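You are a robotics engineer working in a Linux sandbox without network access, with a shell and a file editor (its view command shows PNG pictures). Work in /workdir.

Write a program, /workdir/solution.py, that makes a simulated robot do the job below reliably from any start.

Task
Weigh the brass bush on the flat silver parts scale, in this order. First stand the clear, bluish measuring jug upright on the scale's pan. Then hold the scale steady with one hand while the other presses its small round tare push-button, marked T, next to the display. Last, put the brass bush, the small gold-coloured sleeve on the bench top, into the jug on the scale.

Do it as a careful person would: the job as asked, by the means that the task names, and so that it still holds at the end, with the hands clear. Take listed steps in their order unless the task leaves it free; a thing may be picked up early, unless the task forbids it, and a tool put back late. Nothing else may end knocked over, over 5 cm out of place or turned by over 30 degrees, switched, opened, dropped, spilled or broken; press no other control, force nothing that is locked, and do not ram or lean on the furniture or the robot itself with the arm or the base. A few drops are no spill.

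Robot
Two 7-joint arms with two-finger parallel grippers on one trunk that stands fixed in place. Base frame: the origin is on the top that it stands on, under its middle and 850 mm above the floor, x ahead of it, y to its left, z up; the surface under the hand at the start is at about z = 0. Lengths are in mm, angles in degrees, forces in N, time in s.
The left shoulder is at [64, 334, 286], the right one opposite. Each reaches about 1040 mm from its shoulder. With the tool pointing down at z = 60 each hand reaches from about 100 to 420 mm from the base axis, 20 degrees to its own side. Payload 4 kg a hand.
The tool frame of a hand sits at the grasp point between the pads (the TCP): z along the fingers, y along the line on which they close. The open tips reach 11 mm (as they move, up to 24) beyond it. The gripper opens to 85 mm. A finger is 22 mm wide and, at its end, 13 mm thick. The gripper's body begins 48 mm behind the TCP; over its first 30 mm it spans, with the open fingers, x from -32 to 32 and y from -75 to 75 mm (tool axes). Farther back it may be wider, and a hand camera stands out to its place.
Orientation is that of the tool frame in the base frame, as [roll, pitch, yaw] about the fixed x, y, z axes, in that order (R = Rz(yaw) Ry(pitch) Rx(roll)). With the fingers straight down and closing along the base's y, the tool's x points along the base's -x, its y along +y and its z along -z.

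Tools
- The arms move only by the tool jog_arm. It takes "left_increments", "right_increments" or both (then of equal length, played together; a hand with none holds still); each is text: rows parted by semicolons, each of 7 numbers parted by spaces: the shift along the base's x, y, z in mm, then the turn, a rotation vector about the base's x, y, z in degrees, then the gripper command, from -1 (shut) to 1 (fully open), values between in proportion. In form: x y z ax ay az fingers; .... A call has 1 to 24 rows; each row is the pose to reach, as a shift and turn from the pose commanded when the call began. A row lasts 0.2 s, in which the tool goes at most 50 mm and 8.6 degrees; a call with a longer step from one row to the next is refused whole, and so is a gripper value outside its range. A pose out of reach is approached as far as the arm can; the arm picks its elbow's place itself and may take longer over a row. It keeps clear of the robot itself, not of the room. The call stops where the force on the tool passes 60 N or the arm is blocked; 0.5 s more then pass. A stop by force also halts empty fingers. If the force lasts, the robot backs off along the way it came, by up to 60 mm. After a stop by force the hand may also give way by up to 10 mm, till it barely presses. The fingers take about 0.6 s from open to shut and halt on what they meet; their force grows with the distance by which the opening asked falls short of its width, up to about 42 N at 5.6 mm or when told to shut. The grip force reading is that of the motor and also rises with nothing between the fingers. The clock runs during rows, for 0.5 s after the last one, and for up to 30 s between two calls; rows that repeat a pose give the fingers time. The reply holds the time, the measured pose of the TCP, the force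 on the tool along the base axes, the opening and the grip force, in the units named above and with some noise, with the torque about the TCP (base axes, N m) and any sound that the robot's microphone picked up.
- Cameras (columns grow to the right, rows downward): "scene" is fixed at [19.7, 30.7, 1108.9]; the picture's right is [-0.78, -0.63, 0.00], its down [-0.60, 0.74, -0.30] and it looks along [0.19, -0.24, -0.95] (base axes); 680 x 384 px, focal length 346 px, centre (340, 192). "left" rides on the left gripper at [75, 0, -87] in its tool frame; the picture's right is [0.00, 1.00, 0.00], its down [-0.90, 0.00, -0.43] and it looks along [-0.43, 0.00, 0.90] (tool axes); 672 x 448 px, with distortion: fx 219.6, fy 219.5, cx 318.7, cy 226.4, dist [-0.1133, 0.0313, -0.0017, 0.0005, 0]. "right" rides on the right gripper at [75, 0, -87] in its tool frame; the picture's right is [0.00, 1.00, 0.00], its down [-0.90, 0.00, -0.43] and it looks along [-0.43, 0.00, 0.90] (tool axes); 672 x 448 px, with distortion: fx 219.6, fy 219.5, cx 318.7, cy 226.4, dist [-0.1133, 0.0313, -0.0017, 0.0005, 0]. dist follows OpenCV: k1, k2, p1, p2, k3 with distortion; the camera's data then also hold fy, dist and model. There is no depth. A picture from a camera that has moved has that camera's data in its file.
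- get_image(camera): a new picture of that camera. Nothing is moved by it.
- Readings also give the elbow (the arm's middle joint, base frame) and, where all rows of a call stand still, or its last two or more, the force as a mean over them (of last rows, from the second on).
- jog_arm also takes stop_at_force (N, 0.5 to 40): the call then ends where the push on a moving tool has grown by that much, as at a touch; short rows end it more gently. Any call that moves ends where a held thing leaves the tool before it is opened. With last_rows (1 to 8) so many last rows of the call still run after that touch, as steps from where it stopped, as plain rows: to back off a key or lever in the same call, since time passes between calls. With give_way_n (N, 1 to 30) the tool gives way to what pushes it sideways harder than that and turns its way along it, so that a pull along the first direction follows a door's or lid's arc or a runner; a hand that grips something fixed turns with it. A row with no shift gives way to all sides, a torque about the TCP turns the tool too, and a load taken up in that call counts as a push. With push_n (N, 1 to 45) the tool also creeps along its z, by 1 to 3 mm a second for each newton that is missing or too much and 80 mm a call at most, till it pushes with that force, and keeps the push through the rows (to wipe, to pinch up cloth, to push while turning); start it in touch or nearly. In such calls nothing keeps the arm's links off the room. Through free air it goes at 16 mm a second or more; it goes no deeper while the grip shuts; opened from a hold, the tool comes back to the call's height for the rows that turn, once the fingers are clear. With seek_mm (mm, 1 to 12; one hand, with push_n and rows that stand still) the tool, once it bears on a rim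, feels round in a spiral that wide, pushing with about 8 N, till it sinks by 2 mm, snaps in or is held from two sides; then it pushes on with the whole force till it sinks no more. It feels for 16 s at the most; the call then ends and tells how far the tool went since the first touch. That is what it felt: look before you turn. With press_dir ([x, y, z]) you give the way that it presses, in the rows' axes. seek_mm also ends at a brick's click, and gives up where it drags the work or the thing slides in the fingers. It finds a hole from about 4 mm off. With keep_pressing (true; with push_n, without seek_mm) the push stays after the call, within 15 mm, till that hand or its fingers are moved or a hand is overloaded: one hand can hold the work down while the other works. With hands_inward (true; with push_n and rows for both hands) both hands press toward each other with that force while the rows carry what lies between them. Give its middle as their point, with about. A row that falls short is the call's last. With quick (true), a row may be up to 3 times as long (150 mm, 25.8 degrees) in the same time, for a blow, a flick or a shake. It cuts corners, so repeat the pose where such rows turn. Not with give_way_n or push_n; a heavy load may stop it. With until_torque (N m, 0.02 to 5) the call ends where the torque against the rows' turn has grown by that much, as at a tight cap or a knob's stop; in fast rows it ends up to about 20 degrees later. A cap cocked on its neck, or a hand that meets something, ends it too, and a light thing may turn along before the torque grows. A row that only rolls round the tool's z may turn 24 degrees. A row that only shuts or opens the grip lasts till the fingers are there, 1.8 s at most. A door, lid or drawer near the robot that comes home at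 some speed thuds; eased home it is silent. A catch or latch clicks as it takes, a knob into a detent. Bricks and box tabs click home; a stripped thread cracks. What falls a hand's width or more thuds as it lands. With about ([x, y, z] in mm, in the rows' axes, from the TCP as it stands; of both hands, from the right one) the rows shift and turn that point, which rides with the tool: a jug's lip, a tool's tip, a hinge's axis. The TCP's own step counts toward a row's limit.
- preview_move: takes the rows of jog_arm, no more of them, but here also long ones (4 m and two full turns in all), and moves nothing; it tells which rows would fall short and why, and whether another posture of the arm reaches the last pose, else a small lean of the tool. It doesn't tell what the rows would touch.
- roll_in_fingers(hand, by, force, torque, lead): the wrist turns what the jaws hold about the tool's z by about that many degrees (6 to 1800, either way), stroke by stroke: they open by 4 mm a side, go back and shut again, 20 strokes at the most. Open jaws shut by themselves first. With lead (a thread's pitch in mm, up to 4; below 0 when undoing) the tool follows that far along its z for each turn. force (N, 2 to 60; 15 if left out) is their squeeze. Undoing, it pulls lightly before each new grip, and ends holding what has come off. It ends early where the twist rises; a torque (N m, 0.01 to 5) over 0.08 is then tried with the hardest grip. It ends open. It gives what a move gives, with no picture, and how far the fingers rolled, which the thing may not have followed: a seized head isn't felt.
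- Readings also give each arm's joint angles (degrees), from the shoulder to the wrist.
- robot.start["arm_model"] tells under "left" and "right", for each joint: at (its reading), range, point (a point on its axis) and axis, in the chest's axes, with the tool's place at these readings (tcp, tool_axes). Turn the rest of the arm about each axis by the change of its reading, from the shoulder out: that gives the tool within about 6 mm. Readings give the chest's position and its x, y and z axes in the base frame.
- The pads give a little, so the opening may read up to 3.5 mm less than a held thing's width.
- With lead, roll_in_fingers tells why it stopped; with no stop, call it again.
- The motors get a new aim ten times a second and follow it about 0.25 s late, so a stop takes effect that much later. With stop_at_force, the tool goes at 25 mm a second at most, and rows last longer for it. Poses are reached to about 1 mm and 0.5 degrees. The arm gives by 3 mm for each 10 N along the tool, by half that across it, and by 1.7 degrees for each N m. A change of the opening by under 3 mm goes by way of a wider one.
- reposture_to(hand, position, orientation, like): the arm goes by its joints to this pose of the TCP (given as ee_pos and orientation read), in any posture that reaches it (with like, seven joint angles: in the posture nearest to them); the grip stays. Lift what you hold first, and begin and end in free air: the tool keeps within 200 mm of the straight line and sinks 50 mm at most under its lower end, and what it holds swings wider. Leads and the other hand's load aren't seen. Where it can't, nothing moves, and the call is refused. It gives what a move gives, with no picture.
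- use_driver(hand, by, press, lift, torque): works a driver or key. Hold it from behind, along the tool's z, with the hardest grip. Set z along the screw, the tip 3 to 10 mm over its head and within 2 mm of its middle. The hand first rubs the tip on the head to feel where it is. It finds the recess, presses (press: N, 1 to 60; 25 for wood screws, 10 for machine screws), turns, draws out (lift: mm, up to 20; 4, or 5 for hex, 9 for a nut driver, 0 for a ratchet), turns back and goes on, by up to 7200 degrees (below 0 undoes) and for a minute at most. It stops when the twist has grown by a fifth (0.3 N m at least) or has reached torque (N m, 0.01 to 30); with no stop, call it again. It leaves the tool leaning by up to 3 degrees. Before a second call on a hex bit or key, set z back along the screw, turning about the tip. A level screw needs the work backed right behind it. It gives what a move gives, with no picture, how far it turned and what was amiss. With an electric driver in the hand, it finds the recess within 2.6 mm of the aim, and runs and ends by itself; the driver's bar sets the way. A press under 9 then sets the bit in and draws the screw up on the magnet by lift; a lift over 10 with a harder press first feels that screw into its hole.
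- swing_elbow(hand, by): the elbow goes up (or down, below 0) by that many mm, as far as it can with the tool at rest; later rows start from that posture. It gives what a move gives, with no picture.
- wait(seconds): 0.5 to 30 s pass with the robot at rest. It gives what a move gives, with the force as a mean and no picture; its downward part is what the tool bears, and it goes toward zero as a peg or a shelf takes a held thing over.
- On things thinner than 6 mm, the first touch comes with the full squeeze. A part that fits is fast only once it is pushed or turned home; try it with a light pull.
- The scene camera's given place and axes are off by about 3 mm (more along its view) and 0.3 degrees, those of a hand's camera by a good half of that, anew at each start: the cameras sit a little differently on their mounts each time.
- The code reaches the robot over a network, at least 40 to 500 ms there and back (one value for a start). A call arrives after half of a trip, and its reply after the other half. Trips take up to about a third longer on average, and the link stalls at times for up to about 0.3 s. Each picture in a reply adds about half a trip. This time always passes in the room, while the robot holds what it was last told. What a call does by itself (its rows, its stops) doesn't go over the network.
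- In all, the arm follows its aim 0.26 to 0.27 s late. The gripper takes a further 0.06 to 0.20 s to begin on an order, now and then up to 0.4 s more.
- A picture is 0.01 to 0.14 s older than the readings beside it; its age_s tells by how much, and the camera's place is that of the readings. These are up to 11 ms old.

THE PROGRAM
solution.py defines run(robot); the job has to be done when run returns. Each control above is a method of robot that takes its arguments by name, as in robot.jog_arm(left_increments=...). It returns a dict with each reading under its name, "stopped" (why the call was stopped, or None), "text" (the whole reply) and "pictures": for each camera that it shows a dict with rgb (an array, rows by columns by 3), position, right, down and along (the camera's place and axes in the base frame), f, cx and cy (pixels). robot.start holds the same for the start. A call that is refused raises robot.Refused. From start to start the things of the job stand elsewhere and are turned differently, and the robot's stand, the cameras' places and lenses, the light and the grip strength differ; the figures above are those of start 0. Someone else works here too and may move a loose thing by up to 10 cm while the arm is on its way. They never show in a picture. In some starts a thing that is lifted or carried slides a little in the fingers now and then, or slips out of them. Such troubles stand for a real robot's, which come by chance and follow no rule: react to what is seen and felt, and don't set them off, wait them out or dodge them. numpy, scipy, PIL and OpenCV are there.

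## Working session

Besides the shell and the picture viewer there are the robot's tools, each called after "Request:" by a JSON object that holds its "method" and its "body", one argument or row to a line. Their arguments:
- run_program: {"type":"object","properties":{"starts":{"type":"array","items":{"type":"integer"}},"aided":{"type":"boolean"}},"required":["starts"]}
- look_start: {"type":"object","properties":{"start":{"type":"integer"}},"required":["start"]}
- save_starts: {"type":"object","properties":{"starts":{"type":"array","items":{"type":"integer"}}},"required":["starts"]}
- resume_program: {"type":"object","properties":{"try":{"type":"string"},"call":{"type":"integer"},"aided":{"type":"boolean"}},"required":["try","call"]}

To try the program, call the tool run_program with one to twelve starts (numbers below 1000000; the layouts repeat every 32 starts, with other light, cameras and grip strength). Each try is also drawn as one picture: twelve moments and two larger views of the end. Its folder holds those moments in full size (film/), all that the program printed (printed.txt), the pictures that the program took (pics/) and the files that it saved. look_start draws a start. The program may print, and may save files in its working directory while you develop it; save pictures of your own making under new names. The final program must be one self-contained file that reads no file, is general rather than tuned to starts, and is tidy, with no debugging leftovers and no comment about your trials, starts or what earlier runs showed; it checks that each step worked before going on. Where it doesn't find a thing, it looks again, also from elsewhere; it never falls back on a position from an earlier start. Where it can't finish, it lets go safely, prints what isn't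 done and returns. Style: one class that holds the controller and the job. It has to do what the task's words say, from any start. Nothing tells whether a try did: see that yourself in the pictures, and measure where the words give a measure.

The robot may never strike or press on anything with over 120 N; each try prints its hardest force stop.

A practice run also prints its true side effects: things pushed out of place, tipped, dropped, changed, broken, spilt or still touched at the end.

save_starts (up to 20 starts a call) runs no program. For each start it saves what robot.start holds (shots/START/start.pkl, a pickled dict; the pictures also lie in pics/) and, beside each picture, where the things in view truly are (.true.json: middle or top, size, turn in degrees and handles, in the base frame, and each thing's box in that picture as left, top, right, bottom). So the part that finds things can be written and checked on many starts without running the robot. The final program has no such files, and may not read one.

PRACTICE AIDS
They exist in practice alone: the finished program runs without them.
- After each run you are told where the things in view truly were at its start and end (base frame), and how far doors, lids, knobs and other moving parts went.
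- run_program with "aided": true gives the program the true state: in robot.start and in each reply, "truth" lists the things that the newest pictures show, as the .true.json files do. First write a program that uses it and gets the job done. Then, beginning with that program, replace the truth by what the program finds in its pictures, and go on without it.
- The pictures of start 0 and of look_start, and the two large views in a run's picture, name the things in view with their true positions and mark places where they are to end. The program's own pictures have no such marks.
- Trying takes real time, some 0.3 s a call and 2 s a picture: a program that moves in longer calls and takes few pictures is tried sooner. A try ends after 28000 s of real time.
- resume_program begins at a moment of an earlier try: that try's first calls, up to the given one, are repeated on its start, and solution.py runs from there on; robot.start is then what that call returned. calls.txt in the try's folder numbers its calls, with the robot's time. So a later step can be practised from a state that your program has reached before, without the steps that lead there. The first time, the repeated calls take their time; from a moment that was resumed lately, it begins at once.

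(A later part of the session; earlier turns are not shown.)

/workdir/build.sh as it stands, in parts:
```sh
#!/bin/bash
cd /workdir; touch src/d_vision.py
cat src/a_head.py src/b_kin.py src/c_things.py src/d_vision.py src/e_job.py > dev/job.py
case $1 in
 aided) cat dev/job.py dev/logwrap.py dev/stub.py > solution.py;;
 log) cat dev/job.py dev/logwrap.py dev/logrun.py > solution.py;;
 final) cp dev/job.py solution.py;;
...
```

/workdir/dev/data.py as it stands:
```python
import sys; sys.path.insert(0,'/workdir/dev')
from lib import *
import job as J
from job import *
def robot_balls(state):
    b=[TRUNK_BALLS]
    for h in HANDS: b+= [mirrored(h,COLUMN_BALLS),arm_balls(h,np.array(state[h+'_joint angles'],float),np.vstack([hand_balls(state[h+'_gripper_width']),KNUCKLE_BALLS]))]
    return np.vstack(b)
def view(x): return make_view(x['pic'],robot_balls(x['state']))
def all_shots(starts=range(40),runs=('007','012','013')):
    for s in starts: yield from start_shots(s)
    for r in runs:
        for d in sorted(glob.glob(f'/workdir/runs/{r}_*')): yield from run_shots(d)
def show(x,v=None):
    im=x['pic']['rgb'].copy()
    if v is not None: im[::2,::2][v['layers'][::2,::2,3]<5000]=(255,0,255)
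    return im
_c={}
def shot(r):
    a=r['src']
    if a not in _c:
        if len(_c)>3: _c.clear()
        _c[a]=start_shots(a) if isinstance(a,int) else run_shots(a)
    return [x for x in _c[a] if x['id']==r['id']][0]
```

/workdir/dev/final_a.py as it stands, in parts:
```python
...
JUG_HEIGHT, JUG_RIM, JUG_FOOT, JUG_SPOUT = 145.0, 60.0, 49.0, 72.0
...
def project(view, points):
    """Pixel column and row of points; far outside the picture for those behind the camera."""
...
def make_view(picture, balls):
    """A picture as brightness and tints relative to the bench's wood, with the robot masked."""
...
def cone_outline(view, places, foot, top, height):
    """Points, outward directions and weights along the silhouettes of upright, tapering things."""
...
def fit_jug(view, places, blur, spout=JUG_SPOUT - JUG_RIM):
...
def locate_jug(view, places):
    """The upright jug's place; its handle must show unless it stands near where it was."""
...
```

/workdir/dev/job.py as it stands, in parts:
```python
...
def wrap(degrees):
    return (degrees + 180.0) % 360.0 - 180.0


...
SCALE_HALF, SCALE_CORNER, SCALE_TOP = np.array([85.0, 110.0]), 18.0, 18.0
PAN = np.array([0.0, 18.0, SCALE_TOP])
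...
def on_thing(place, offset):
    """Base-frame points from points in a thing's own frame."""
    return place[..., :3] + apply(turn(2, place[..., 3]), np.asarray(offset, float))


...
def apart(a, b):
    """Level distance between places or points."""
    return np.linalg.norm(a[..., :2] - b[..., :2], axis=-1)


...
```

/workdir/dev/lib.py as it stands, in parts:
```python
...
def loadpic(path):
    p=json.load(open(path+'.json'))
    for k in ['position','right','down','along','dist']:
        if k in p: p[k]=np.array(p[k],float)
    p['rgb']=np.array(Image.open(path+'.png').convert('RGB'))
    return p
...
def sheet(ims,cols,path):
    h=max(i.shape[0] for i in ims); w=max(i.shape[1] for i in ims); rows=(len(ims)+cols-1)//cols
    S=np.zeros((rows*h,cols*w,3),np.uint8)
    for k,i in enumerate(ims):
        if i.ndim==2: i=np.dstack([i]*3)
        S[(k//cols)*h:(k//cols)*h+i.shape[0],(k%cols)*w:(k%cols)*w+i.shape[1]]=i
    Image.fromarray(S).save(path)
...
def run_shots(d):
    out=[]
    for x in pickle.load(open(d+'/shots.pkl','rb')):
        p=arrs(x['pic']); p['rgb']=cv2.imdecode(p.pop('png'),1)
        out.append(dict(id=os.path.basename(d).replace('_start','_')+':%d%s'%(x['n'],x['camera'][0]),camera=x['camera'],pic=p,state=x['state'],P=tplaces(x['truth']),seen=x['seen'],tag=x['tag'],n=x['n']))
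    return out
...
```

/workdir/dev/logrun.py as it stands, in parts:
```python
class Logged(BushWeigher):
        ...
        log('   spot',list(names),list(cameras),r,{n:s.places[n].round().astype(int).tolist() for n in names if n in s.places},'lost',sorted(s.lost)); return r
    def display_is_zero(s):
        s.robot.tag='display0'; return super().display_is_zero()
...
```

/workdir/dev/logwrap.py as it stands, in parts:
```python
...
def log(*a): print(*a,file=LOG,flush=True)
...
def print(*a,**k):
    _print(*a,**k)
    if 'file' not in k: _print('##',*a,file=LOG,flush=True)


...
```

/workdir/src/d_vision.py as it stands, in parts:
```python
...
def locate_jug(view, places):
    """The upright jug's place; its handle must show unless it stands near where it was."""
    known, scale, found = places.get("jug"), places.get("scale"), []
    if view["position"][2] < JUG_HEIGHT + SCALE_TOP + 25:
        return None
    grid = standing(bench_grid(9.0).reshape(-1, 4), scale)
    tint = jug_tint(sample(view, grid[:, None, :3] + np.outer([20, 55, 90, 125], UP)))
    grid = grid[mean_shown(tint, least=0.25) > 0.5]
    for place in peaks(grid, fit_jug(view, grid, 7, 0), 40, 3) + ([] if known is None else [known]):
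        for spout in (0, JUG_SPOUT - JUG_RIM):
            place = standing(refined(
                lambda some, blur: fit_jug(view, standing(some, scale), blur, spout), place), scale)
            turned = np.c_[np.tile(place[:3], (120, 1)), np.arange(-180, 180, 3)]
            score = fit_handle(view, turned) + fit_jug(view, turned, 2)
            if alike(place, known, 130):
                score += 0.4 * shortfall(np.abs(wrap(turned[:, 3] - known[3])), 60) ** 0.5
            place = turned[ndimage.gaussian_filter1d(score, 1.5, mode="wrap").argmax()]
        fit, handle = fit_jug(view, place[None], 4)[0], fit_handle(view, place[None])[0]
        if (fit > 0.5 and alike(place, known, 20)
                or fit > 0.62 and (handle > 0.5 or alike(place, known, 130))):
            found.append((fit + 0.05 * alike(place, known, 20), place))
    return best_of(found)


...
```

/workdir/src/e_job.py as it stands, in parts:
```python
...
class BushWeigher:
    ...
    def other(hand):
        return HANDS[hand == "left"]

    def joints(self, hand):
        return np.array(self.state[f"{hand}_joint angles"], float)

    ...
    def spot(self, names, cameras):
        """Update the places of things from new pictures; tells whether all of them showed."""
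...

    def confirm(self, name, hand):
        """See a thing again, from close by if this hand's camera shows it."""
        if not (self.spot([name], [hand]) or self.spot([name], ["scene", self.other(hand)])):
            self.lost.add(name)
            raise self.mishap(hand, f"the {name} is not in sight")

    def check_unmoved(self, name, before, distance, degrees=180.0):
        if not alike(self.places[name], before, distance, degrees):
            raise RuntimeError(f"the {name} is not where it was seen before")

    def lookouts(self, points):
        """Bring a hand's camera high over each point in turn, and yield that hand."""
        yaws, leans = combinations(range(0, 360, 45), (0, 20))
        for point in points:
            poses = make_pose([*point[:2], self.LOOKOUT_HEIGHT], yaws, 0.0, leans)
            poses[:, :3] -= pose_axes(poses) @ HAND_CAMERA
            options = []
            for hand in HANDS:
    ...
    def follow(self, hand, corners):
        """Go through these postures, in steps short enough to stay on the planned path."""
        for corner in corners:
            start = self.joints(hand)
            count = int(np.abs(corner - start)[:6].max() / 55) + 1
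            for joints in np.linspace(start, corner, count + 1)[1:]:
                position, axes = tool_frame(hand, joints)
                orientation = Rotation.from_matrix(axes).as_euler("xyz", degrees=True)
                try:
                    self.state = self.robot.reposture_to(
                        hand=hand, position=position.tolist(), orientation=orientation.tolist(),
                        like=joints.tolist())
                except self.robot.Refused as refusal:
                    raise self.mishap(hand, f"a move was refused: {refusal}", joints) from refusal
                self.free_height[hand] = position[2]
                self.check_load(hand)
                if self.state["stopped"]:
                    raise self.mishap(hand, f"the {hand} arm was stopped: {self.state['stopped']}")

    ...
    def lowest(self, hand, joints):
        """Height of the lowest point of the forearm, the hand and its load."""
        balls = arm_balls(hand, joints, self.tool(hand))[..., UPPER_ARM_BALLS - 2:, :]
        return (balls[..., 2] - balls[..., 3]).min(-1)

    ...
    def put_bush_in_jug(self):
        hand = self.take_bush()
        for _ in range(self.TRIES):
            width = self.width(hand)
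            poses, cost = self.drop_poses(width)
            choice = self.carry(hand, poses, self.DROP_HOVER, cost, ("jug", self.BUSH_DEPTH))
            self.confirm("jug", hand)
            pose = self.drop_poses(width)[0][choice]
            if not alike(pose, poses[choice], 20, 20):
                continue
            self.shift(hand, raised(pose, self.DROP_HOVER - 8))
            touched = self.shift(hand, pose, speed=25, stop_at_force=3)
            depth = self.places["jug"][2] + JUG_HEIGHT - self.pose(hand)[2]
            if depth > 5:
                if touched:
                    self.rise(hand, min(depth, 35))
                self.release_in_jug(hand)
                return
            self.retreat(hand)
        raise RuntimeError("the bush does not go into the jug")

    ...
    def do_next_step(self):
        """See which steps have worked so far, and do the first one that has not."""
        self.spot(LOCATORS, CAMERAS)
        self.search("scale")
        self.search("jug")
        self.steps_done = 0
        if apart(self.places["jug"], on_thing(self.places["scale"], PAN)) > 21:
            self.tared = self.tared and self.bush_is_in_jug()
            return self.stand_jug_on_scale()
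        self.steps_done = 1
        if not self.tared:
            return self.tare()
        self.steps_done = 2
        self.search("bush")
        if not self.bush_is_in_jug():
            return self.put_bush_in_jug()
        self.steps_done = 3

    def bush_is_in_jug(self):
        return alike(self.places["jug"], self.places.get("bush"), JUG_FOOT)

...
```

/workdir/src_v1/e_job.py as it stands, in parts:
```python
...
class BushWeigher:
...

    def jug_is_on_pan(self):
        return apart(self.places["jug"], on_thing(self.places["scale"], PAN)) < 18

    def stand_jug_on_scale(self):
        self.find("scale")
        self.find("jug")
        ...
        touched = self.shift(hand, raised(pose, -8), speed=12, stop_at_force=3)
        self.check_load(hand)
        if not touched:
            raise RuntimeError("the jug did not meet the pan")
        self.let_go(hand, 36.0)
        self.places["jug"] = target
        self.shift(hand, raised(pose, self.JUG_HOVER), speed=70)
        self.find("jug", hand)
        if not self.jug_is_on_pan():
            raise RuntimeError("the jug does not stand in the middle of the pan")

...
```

Request:
{"method": "resume_program", "body": {
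  "try": "025_start1047",
  "call": 60
}}

```text
start 1047: the program ran to its end; ended at 118 s after 3 calls; force stops 0; side effects: scale is still touched; jug is still touched; picture: runs/029_start1047/film.png
truly, at the start (base frame, mm): measuring jug middle [53.0, -205.0, 73.0], turned 0.0 degrees; parts scale pan top [254.0, -6.0, 18.0], turned -79.0 degrees; parts scale middle [236.0, -9.0, 9.0], turned -79.0 degrees; parts scale tare button middle [162.0, -79.0, 19.0], slid to -0.0 (shut 0.0, open 2.0); brass bush middle [166.0, 306.0, 16.0], turned 36.0 degrees; jug top [38.0, -205.0, 4.0], turned 0.0 degrees; spray degreaser trigger middle [607.0, 14.0, 225.0], turned to -0.0 degrees (shut 0.0, open 20.0); rubber stamp middle [480.0, 0.0, 39.0], turned -90.0 degrees; inspection card middle [380.0, 200.0, 1.0], turned -90.0 degrees; steel parts dish middle [410.0, -220.0, 21.0], turned -90.0 degrees; spray degreaser middle [620.0, -20.0, 135.0], turned -70.0 degrees; ten millimetre gauge block middle [490.0, 111.0, 5.0], turned -83.0 degrees; twenty millimetre gauge block middle [490.0, 159.0, 5.0], turned -87.0 degrees
truly, at the end (base frame, mm): measuring jug middle [238.0, -12.0, 90.0], turned 3.0 degrees; parts scale pan top [254.0, -6.0, 18.0], turned -79.0 degrees; parts scale middle [236.0, -9.0, 9.0], turned -79.0 degrees; parts scale tare button middle [162.0, -79.0, 19.0], slid to -0.0 (shut 0.0, open 2.0); brass bush middle [166.0, 306.0, 16.0], turned 36.0 degrees; jug top [223.0, -13.0, 22.0], turned 3.0 degrees; inspection card middle [380.0, 200.0, 1.0], turned -90.0 degrees; rubber stamp middle [480.0, 0.0, 39.0], turned -90.0 degrees; thirty millimetre gauge block middle [490.0, 207.0, 5.0], turned -91.0 degrees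; fifty millimetre gauge block middle [490.0, 255.0, 5.0], turned -95.0 degrees; steel parts dish middle [410.0, -220.0, 21.0], turned -90.0 degrees; spray degreaser middle [620.0, -20.0, 135.0], turned -70.0 degrees; red plug gauge middle [490.0, 340.0, 64.0], turned -90.0 degrees; spray degreaser trigger middle [607.0, 14.0, 225.0], turned to -0.0 degrees (shut 0.0, open 20.0); wing nut middle [584.0, -168.0, 24.0], turned -157.0 degrees; nut middle [565.0, -192.0, 18.0], turned -121.0 degrees
truly, parts that move: parts scale tare button slides from 0 (shut) to 2 (open) mm: -0 at the start, -0 to -0 on the way, -0 at the end; spray degreaser trigger turns from 0 (shut) to 20 (open) degrees: -0 at the start, -0 to -0 on the way, -0 at the end
t: 117.8
left_ee_pos: [165.2, -77.3, 70.6]
left_orientation: [-180.0, 15.1, -170.3]
left_contact_force: [-1.1, -1.3, 1.4]
left_wrist_torque: [0.04, -0.04, -0.03]
left_gripper_width: 0.2
left_grip_force: 36.0
left_joint angles: [101.7, 36.5, 22.2, 110.7, 3.6, 35.7, 83.9]
left_elbow: [13.4, 82.4, 623.6]
right_ee_pos: [332.0, 61.8, 44.2]
right_orientation: [179.9, 24.1, 27.8]
right_contact_force: [-1.6, -3.5, 10.3]
right_still pressing with: 10
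right_wrist_torque: [-0.05, 0.07, 0.03]
right_gripper_width: 0.0
right_grip_force: 35.2
right_joint angles: [49.5, 55.7, 0.0, 73.1, -8.9, 74.1, -17.5]
right_elbow: [289.1, -67.8, 519.5]
left joints allow a turn about the tool's z of: [140.0, -80.0]
chest position: [0.1, 0.0, 285.7]
chest axes: [[1.0, 0.0, 0.0001], [0.0, 1.0, 0.0], [-0.0001, 0.0, 1.0]]
stopped in row 2 (left hand): the force on the tool changed by as much as was asked; the commanded pose now lies on the row's line, as far along as the tool got
left [165.2, -77.3, 70.6] [-180.0, 15.1, -170.3] [-1.1, -1.3, 1.4] [101.7, 36.5, 22.2, 110.7, 3.6, 35.7, 83.9]
right [332.0, 61.8, 44.2] [179.9, 24.1, 27.8] [-1.6, -3.5, 10.3] [49.5, 55.7, 0.0, 73.1, -8.9, 74.1, -17.5]
```

```bash
cd /workdir && cat > solution.py <<'E'
def run(robot):
    s=robot.start
    for h in ('left','right'): print(h,s[h+'_ee_pos'],s[h+'_orientation'],s[h+'_contact_force'],s[h+'_joint angles'],s.get('heard'),s.get('stopped'))
    robot.get_image(camera='scene')
E
```

```text
(no output)
```

Request:
{"method": "resume_program", "body": {
  "try": "025_start1047",
  "call": 31
}}

```text
start 1047: the program ran to its end; ended at 58 s after 1 calls; force stops 0; side effects: none; picture: runs/030_start1047/film.png
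truly, at the start (base frame, mm): measuring jug middle [53.0, -205.0, 73.0], turned 0.0 degrees; parts scale pan top [254.0, -6.0, 18.0], turned -79.0 degrees; parts scale middle [236.0, -9.0, 9.0], turned -79.0 degrees; parts scale tare button middle [162.0, -79.0, 19.0], slid to -0.0 (shut 0.0, open 2.0); brass bush middle [166.0, 306.0, 16.0], turned 36.0 degrees; jug top [38.0, -205.0, 4.0], turned 0.0 degrees; spray degreaser trigger middle [607.0, 14.0, 225.0], turned to -0.0 degrees (shut 0.0, open 20.0); rubber stamp middle [480.0, 0.0, 39.0], turned -90.0 degrees; inspection card middle [380.0, 200.0, 1.0], turned -90.0 degrees; steel parts dish middle [410.0, -220.0, 21.0], turned -90.0 degrees; spray degreaser middle [620.0, -20.0, 135.0], turned -70.0 degrees; ten millimetre gauge block middle [490.0, 111.0, 5.0], turned -83.0 degrees; twenty millimetre gauge block middle [490.0, 159.0, 5.0], turned -87.0 degrees
truly, at the end (base frame, mm): measuring jug middle [237.0, -12.0, 91.0], turned 4.0 degrees; parts scale pan top [254.0, -6.0, 18.0], turned -79.0 degrees; parts scale middle [236.0, -9.0, 9.0], turned -79.0 degrees; parts scale tare button middle [162.0, -79.0, 19.0], slid to -0.0 (shut 0.0, open 2.0); brass bush middle [166.0, 306.0, 16.0], turned 36.0 degrees; jug top [223.0, -13.0, 22.0], turned 4.0 degrees; lid middle [620.0, -570.0, 210.0], turned -90.0 degrees; washer middle [460.0, -418.0, 1.0], turned -90.0 degrees; washer middle [471.0, -384.0, 1.0], turned -90.0 degrees; sponge middle [485.0, -580.0, 16.0]; steel parts dish middle [410.0, -220.0, 21.0], turned -90.0 degrees; washer middle [460.0, -350.0, 1.0], turned -90.0 degrees; water bottle middle [620.0, -570.0, 107.0], turned -90.0 degrees; microfibre cloth middle [292.0, -642.0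, 3.0]; rubber stamp middle [480.0, 0.0, 39.0], turned -90.0 degrees
truly, parts that move: parts scale tare button slides from 0 (shut) to 2 (open) mm: -0 at the start, -0 to -0 on the way, -0 at the end; spray degreaser trigger turns from 0 (shut) to 20 (open) degrees: -0 at the start, -0 to -0 on the way, -0 at the end
left [164.8, -76.3, 328.9] [-180.0, 15.2, -133.4] [-0.6, -0.8, 0.6] [82.6, 22.0, -1.8, 76.9, 12.0, 91.2, 48.3] None None
right [345.0, -461.9, 397.0] [180.0, -0.1, 119.0] [0.0, -0.9, -0.1] [0.5, -0.8, 25.3, 90.7, 0.3, 90.0, 143.8] None None
```

Request:
{"method": "resume_program", "body": {
  "try": "025_start1047",
  "call": 33
}}

```text
start 1047: the program ran to its end; ended at 62 s after 1 calls; force stops 0; side effects: none; picture: runs/031_start1047/film.png
truly, at the start (base frame, mm): measuring jug middle [53.0, -205.0, 73.0], turned 0.0 degrees; parts scale pan top [254.0, -6.0, 18.0], turned -79.0 degrees; parts scale middle [236.0, -9.0, 9.0], turned -79.0 degrees; parts scale tare button middle [162.0, -79.0, 19.0], slid to -0.0 (shut 0.0, open 2.0); brass bush middle [166.0, 306.0, 16.0], turned 36.0 degrees; jug top [38.0, -205.0, 4.0], turned 0.0 degrees; spray degreaser trigger middle [607.0, 14.0, 225.0], turned to -0.0 degrees (shut 0.0, open 20.0); rubber stamp middle [480.0, 0.0, 39.0], turned -90.0 degrees; inspection card middle [380.0, 200.0, 1.0], turned -90.0 degrees; steel parts dish middle [410.0, -220.0, 21.0], turned -90.0 degrees; spray degreaser middle [620.0, -20.0, 135.0], turned -70.0 degrees; ten millimetre gauge block middle [490.0, 111.0, 5.0], turned -83.0 degrees; twenty millimetre gauge block middle [490.0, 159.0, 5.0], turned -87.0 degrees
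truly, at the end (base frame, mm): measuring jug middle [237.0, -12.0, 91.0], turned 4.0 degrees; parts scale pan top [254.0, -6.0, 18.0], turned -79.0 degrees; parts scale middle [236.0, -9.0, 9.0], turned -79.0 degrees; parts scale tare button middle [162.0, -79.0, 19.0], slid to -0.0 (shut 0.0, open 2.0); brass bush middle [166.0, 306.0, 16.0], turned 36.0 degrees; jug top [223.0, -13.0, 22.0], turned 4.0 degrees; spray degreaser trigger middle [607.0, 14.0, 225.0], turned to -0.0 degrees (shut 0.0, open 20.0); steel parts dish middle [410.0, -220.0, 21.0], turned -90.0 degrees; rubber stamp middle [480.0, 0.0, 39.0], turned -90.0 degrees; spray degreaser middle [620.0, -20.0, 135.0], turned -70.0 degrees; inspection card middle [380.0, 200.0, 1.0], turned -90.0 degrees; wing nut middle [584.0, -168.0, 24.0], turned -157.0 degrees; ten millimetre gauge block middle [490.0, 111.0, 5.0], turned -83.0 degrees; nut middle [565.0, -192.0, 18.0], turned -121.0 degrees; washer middle [572.0, -223.0, 15.0], turned 128.0 degrees; bolt middle [598.0, -198.0, 23.0], turned 90.0 degrees
truly, parts that move: parts scale tare button slides from 0 (shut) to 2 (open) mm: -0 at the start, -0 to -0 on the way, -0 at the end; spray degreaser trigger turns from 0 (shut) to 20 (open) degrees: -0 at the start, -0 to -0 on the way, -0 at the end
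left [164.9, -76.1, 78.8] [179.9, 14.8, -133.8] [-0.6, -0.8, 0.6] [81.6, 38.5, -3.0, 100.7, 16.7, 51.9, 38.0] None None
right [379.8, -62.4, 327.3] [-179.6, -32.0, 154.4] [0.0, -0.8, -0.2] [23.9, 28.6, 1.8, 73.5, -24.1, 100.2, 132.7] None None
```

Request:
{"method": "resume_program", "body": {
  "try": "025_start1047",
  "call": 29
}}

```text
start 1047: the program ran to its end; ended at 51 s after 1 calls; force stops 0; side effects: none; picture: runs/032_start1047/film.png
truly, at the start (base frame, mm): measuring jug middle [53.0, -205.0, 73.0], turned 0.0 degrees; parts scale pan top [254.0, -6.0, 18.0], turned -79.0 degrees; parts scale middle [236.0, -9.0, 9.0], turned -79.0 degrees; parts scale tare button middle [162.0, -79.0, 19.0], slid to -0.0 (shut 0.0, open 2.0); brass bush middle [166.0, 306.0, 16.0], turned 36.0 degrees; jug top [38.0, -205.0, 4.0], turned 0.0 degrees; spray degreaser trigger middle [607.0, 14.0, 225.0], turned to -0.0 degrees (shut 0.0, open 20.0); rubber stamp middle [480.0, 0.0, 39.0], turned -90.0 degrees; inspection card middle [380.0, 200.0, 1.0], turned -90.0 degrees; steel parts dish middle [410.0, -220.0, 21.0], turned -90.0 degrees; spray degreaser middle [620.0, -20.0, 135.0], turned -70.0 degrees; ten millimetre gauge block middle [490.0, 111.0, 5.0], turned -83.0 degrees; twenty millimetre gauge block middle [490.0, 159.0, 5.0], turned -87.0 degrees
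truly, at the end (base frame, mm): measuring jug middle [237.0, -12.0, 91.0], turned 4.0 degrees; parts scale pan top [254.0, -6.0, 18.0], turned -79.0 degrees; parts scale middle [236.0, -9.0, 9.0], turned -79.0 degrees; parts scale tare button middle [162.0, -79.0, 19.0], slid to -0.0 (shut 0.0, open 2.0); brass bush middle [166.0, 306.0, 16.0], turned 36.0 degrees; jug top [223.0, -13.0, 22.0], turned 4.0 degrees; inspection card middle [380.0, 200.0, 1.0], turned -90.0 degrees; rubber stamp middle [480.0, 0.0, 39.0], turned -90.0 degrees; ten millimetre gauge block middle [490.0, 111.0, 5.0], turned -83.0 degrees; twenty millimetre gauge block middle [490.0, 159.0, 5.0], turned -87.0 degrees; lid middle [620.0, -570.0, 210.0], turned -90.0 degrees; spray degreaser trigger middle [607.0, 14.0, 225.0], turned to -0.0 degrees (shut 0.0, open 20.0); thirty millimetre gauge block middle [490.0, 207.0, 5.0], turned -91.0 degrees; steel parts dish middle [410.0, -220.0, 21.0], turned -90.0 degrees; fifty millimetre gauge block middle [490.0, 255.0, 5.0], turned -95.0 degrees; spray degreaser middle [620.0, -20.0, 135.0], turned -70.0 degrees
truly, parts that move: parts scale tare button slides from 0 (shut) to 2 (open) mm: -0 at the start, -0 to -0 on the way, -0 at the end; spray degreaser trigger turns from 0 (shut) to 20 (open) degrees: -0 at the start, -0 to -0 on the way, -0 at the end
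left [244.6, 48.2, 224.5] [-175.8, 0.0, -169.3] [-0.6, -0.8, 0.6] [55.0, 7.1, 0.1, 115.7, -2.2, 53.4, 115.6] None None
right [345.2, -461.7, 397.0] [-180.0, -0.1, 119.0] [0.2, 0.7, 0.8] [0.5, -0.8, 25.3, 90.7, 0.3, 90.0, 143.8] None None
```

Request:
{"method": "resume_program", "body": {
  "try": "025_start1047",
  "call": 30
}}

```text
start 1047: the program ran to its end; ended at 53 s after 1 calls; force stops 0; side effects: none; picture: runs/033_start1047/film.png
truly, at the start (base frame, mm): measuring jug middle [53.0, -205.0, 73.0], turned 0.0 degrees; parts scale pan top [254.0, -6.0, 18.0], turned -79.0 degrees; parts scale middle [236.0, -9.0, 9.0], turned -79.0 degrees; parts scale tare button middle [162.0, -79.0, 19.0], slid to -0.0 (shut 0.0, open 2.0); brass bush middle [166.0, 306.0, 16.0], turned 36.0 degrees; jug top [38.0, -205.0, 4.0], turned 0.0 degrees; spray degreaser trigger middle [607.0, 14.0, 225.0], turned to -0.0 degrees (shut 0.0, open 20.0); rubber stamp middle [480.0, 0.0, 39.0], turned -90.0 degrees; inspection card middle [380.0, 200.0, 1.0], turned -90.0 degrees; steel parts dish middle [410.0, -220.0, 21.0], turned -90.0 degrees; spray degreaser middle [620.0, -20.0, 135.0], turned -70.0 degrees; ten millimetre gauge block middle [490.0, 111.0, 5.0], turned -83.0 degrees; twenty millimetre gauge block middle [490.0, 159.0, 5.0], turned -87.0 degrees
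truly, at the end (base frame, mm): measuring jug middle [237.0, -12.0, 91.0], turned 4.0 degrees; parts scale pan top [254.0, -6.0, 18.0], turned -79.0 degrees; parts scale middle [236.0, -9.0, 9.0], turned -79.0 degrees; parts scale tare button middle [162.0, -79.0, 19.0], slid to -0.0 (shut 0.0, open 2.0); brass bush middle [166.0, 306.0, 16.0], turned 36.0 degrees; jug top [223.0, -13.0, 22.0], turned 4.0 degrees; lid middle [620.0, -570.0, 210.0], turned -90.0 degrees; spray degreaser trigger middle [607.0, 14.0, 225.0], turned to -0.0 degrees (shut 0.0, open 20.0); inspection card middle [380.0, 200.0, 1.0], turned -90.0 degrees; rubber stamp middle [480.0, 0.0, 39.0], turned -90.0 degrees; ten millimetre gauge block middle [490.0, 111.0, 5.0], turned -83.0 degrees; washer middle [460.0, -418.0, 1.0], turned -90.0 degrees; twenty millimetre gauge block middle [490.0, 159.0, 5.0], turned -87.0 degrees; washer middle [471.0, -384.0, 1.0], turned -90.0 degrees; sponge middle [485.0, -580.0, 16.0]; washer middle [460.0, -350.0, 1.0], turned -90.0 degrees
truly, parts that move: parts scale tare button slides from 0 (shut) to 2 (open) mm: -0 at the start, -0 to -0 on the way, -0 at the end; spray degreaser trigger turns from 0 (shut) to 20 (open) degrees: -0 at the start, -0 to -0 on the way, -0 at the end
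left [244.7, 48.3, 329.3] [-175.7, 0.0, -169.2] [-0.7, -0.6, 0.6] [54.1, 1.2, -0.8, 101.4, -1.8, 73.5, 114.8] None None
right [345.0, -461.9, 397.0] [180.0, -0.1, 119.0] [0.0, -0.9, -0.1] [0.5, -0.8, 25.3, 90.7, 0.3, 90.0, 143.8] None None
```

```bash
cd /workdir && cp dev/final_a.py solution.py && cd dev && export OMP_NUM_THREADS=1 OPENBLAS_NUM_THREADS=1 && python3 - <<'E'
from data import *
S=run_shots('/workdir/runs/026_start1047')
st=[x for x in S if x['n']==43][0]['state']
d='/workdir/runs/025_start1047/pics/'
P={'scale':np.array([238,-10,0,-80.]),'jug':np.array([255,-8,18,10.])}
ims=[]
for n in ('055_scene','056_left','057_right'):
    pic=loadpic(d+n); v=make_view(pic,robot_balls(st))
    c=np.array([[223,-13,18,4.],[255,-8,18,10.]])
    j=locate_jug(v,P)
    print(n,pic['position'].round(),'found',j if j is None else j.round(),'fit true/old',fit_jug(v,c,4).round(2), None if j is None else fit_jug(v,j[None],4).round(2))
    im=pic['rgb'].copy(); im[::3,::3][v['layers'][::3,::3,3]<5000]=(255,0,255)
    pts,_,_=cone_outline(v,c,JUG_FOOT,JUG_RIM,JUG_HEIGHT)
    for k,col in enumerate([(0,255,0),(255,0,0)]):
        for u in J.project(v,pts[k]): cv2.circle(im,tuple(int(a) for a in u),2,col,-1)
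    ims.append(im)
sheet(ims,2,'b.png')
E
grep -h -B0 MOVED ../runs/0*/printed.txt | head -40
```

```text
055_scene [  44. -129. 1066.] found [226. -17.  18.   6.] fit true/old [0.54 0.2 ] [0.73]
056_left [  97. -146.  144.] found None fit true/old [0.05 0.  ] None
057_right [366. -46. 189.] found [258.  -5.  18. -18.] fit true/old [0.55 0.42] [0.54]
61 MOVED brass bush [172.0, 358.0, 16.0] [170.0, 335.0, 16.0] 2.0
62 MOVED brass bush [170.0, 335.0, 16.0] [167.0, 302.0, 16.0] 8.0
--
64 MOVED brass bush [328.0, -364.0, 16.0] [371.0, -354.0, 16.0] 1.0
65 MOVED brass bush [371.0, -354.0, 16.0] [390.0, -349.0, 16.0] 0.0
--
12 MOVED measuring jug [358.0, -352.0, 73.0] [337.0, -288.0, 73.0] 1.0
13 MOVED measuring jug [337.0, -288.0, 73.0] [329.0, -262.0, 73.0] 0.0
--
7 MOVED measuring jug [120.0, -588.0, 73.0] [74.0, -611.0, 73.0] 0.0
--
69 MOVED brass bush [0.0, -230.0, 16.0] [-26.0, -275.0, 16.0] 6.0
--
9 MOVED measuring jug [245.0, -274.0, 73.0] [221.0, -334.0, 73.0] 3.0
11 MOVED measuring jug [221.0, -334.0, 73.0] [215.0, -350.0, 73.0] 0.0
--
42 MOVED parts scale [294.0, -191.0, 9.0] [254.0, -233.0, 9.0] 1.0
```

View /workdir/dev/b.png

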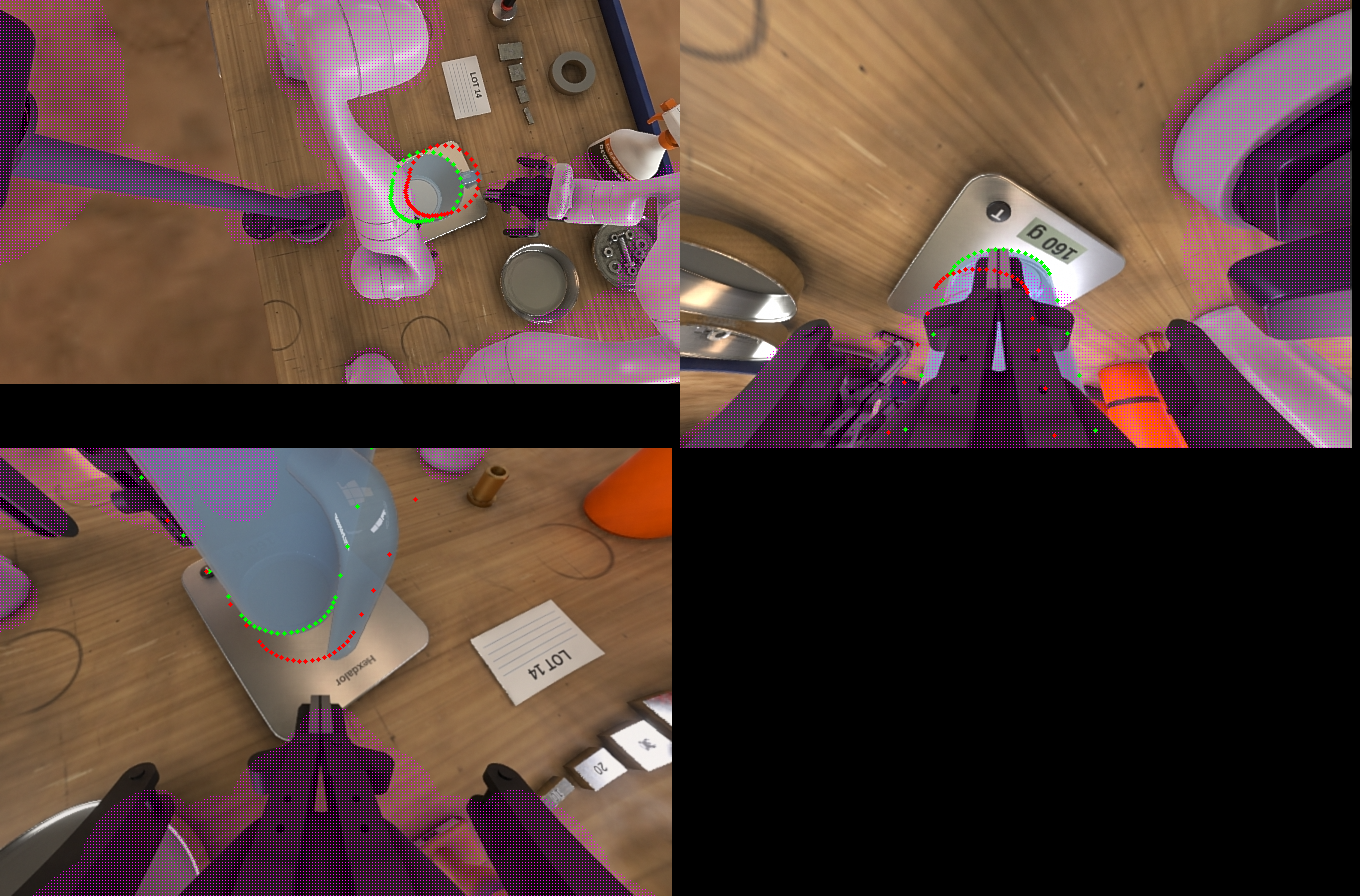

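```bash
cd /workdir && cp -r src src_v3 && python3 - <<'E'
def sub(f,a,b):
    s=open(f).read(); assert s.count(a)==1,(f,a); open(f,'w').write(s.replace(a,b))
sub('src/d_vision.py','''    if view["position"][2] < JUG_HEIGHT + SCALE_TOP + 25:
        return None
''','''    if view["position"][2] < (SCALE_TOP if known is None else known[2]) + JUG_HEIGHT + 48:
        return None
''')
sub('src/e_job.py','''    def confirm(self, name, hand):
        """See a thing again, from close by if this hand's camera shows it."""
        if not (self.spot([name], [hand]) or self.spot([name], ["scene", self.other(hand)])):
''','''    def spot_from(self, name, hand):
        """Look for a thing, from close by if this hand's camera shows it."""
        return self.spot([name], [hand]) or self.spot([name], ["scene", self.other(hand)])

    def confirm(self, name, hand):
        if not self.spot_from(name, hand):
''')
sub('src/e_job.py','''            raise RuntimeError(f"the {name} is not where it was seen before")

''','''            raise RuntimeError(f"the {name} is not where it was seen before")

    def mind_jug(self, hand):
        """Before a hand goes down beside the jug, see that it has not been moved into the way."""
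        before = self.places.get("jug")
        if before is not None and self.spot_from("jug", hand):
            self.check_unmoved("jug", before, 16)

''')
sub('src/e_job.py','''            start = self.joints(hand)
            count = int(np.abs(corner - start)[:6].max() / 55) + 1
''','''            start = self.joints(hand)
            if self.lowest(hand, corner) < JUG_HEIGHT + SCALE_TOP < self.lowest(hand, start):
                self.mind_jug(hand)
            count = int(np.abs(corner - start)[:6].max() / 55) + 1
''')
sub('src/e_job.py','''            self.confirm("jug", hand)
            pose = self.drop_poses''','''            self.confirm("jug", hand)
            if not self.jug_is_on_pan():
                raise RuntimeError("the jug has left the middle of the pan")
            pose = self.drop_poses''')
sub('src/e_job.py','''        if apart(self.places["jug"], on_thing(self.places["scale"], PAN)) > 21:
''','''        if not self.jug_is_on_pan():
''')
sub('src/e_job.py','''    def bush_is_in_jug(self):
''','''    def jug_is_on_pan(self):
        return apart(self.places["jug"], on_thing(self.places["scale"], PAN)) < 21

    def bush_is_in_jug(self):
''')
sub('dev/logrun.py','''    def display_is_zero(s):''','''    def mind_jug(s,hand):
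        n=len(s.robot.shots); b=s.places.get('jug')
        try: super().mind_jug(hand)
        finally:
            for x in s.robot.shots[n:]: x['tag']='mind'; x['hand']=hand
            if b is not None: log('   MIND',len(s.robot.shots)-n,'pics, shift %.0f'%apart(b,s.places['jug']),'yaw %.0f'%wrap(b[3]-s.places['jug'][3]))
    def display_is_zero(s):''')
E
./build.sh log; cat inj.sh dev/inject.py
```

```text
./build.sh log; echo "MODE=$1" >> solution.py; cat dev/inject.py >> solution.py


class Faulty(Logged):
    """Dev only: lets the load fall at an awkward place, once."""
    done=None
    def carry(s,hand,poses,hover,extra,touching=None):
        k=super().carry(hand,poses,hover,extra,touching)
        name=s.load[hand]['name']; s.done=s.done or set()
        if name in MODE and name not in s.done:
            s.done.add(name)
            rng=np.random.default_rng(int(abs(s.robot.start['left_ee_pos'][0])*10))
            sc=s.places['scale']; here=s.pose(hand); best=None
            for sgn in (1,-1):
                off=sgn*heading(sc[3])*(rng.uniform(60,125) if name=='jug' else rng.uniform(62,90))
                p=here+np.append(off,[0,0,0]); q=nudge_arm(hand,p,s.joints(hand))
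                g=min(s.gap(hand,q),joint_room(q)*3) if np.isfinite(q).all() else -99
                if best is None or g>best[0]: best=g,p,off
            print('INJECT',name,'off',round(np.linalg.norm(best[2])),'gap',round(best[0]))
            s.shift(hand,best[1],speed=60)
            L=s.load[hand]; s.load[hand]=None
            s.set_opening(hand,s.width(hand)+(14 if name=='jug' else 6)); s.wait(1.0)
            if name=='bush': s.set_opening(hand,0.0)
            s.load[hand]=L; s.forget_load(hand)
            raise RuntimeError('injected slip')
        return k
Logged=Faulty
```

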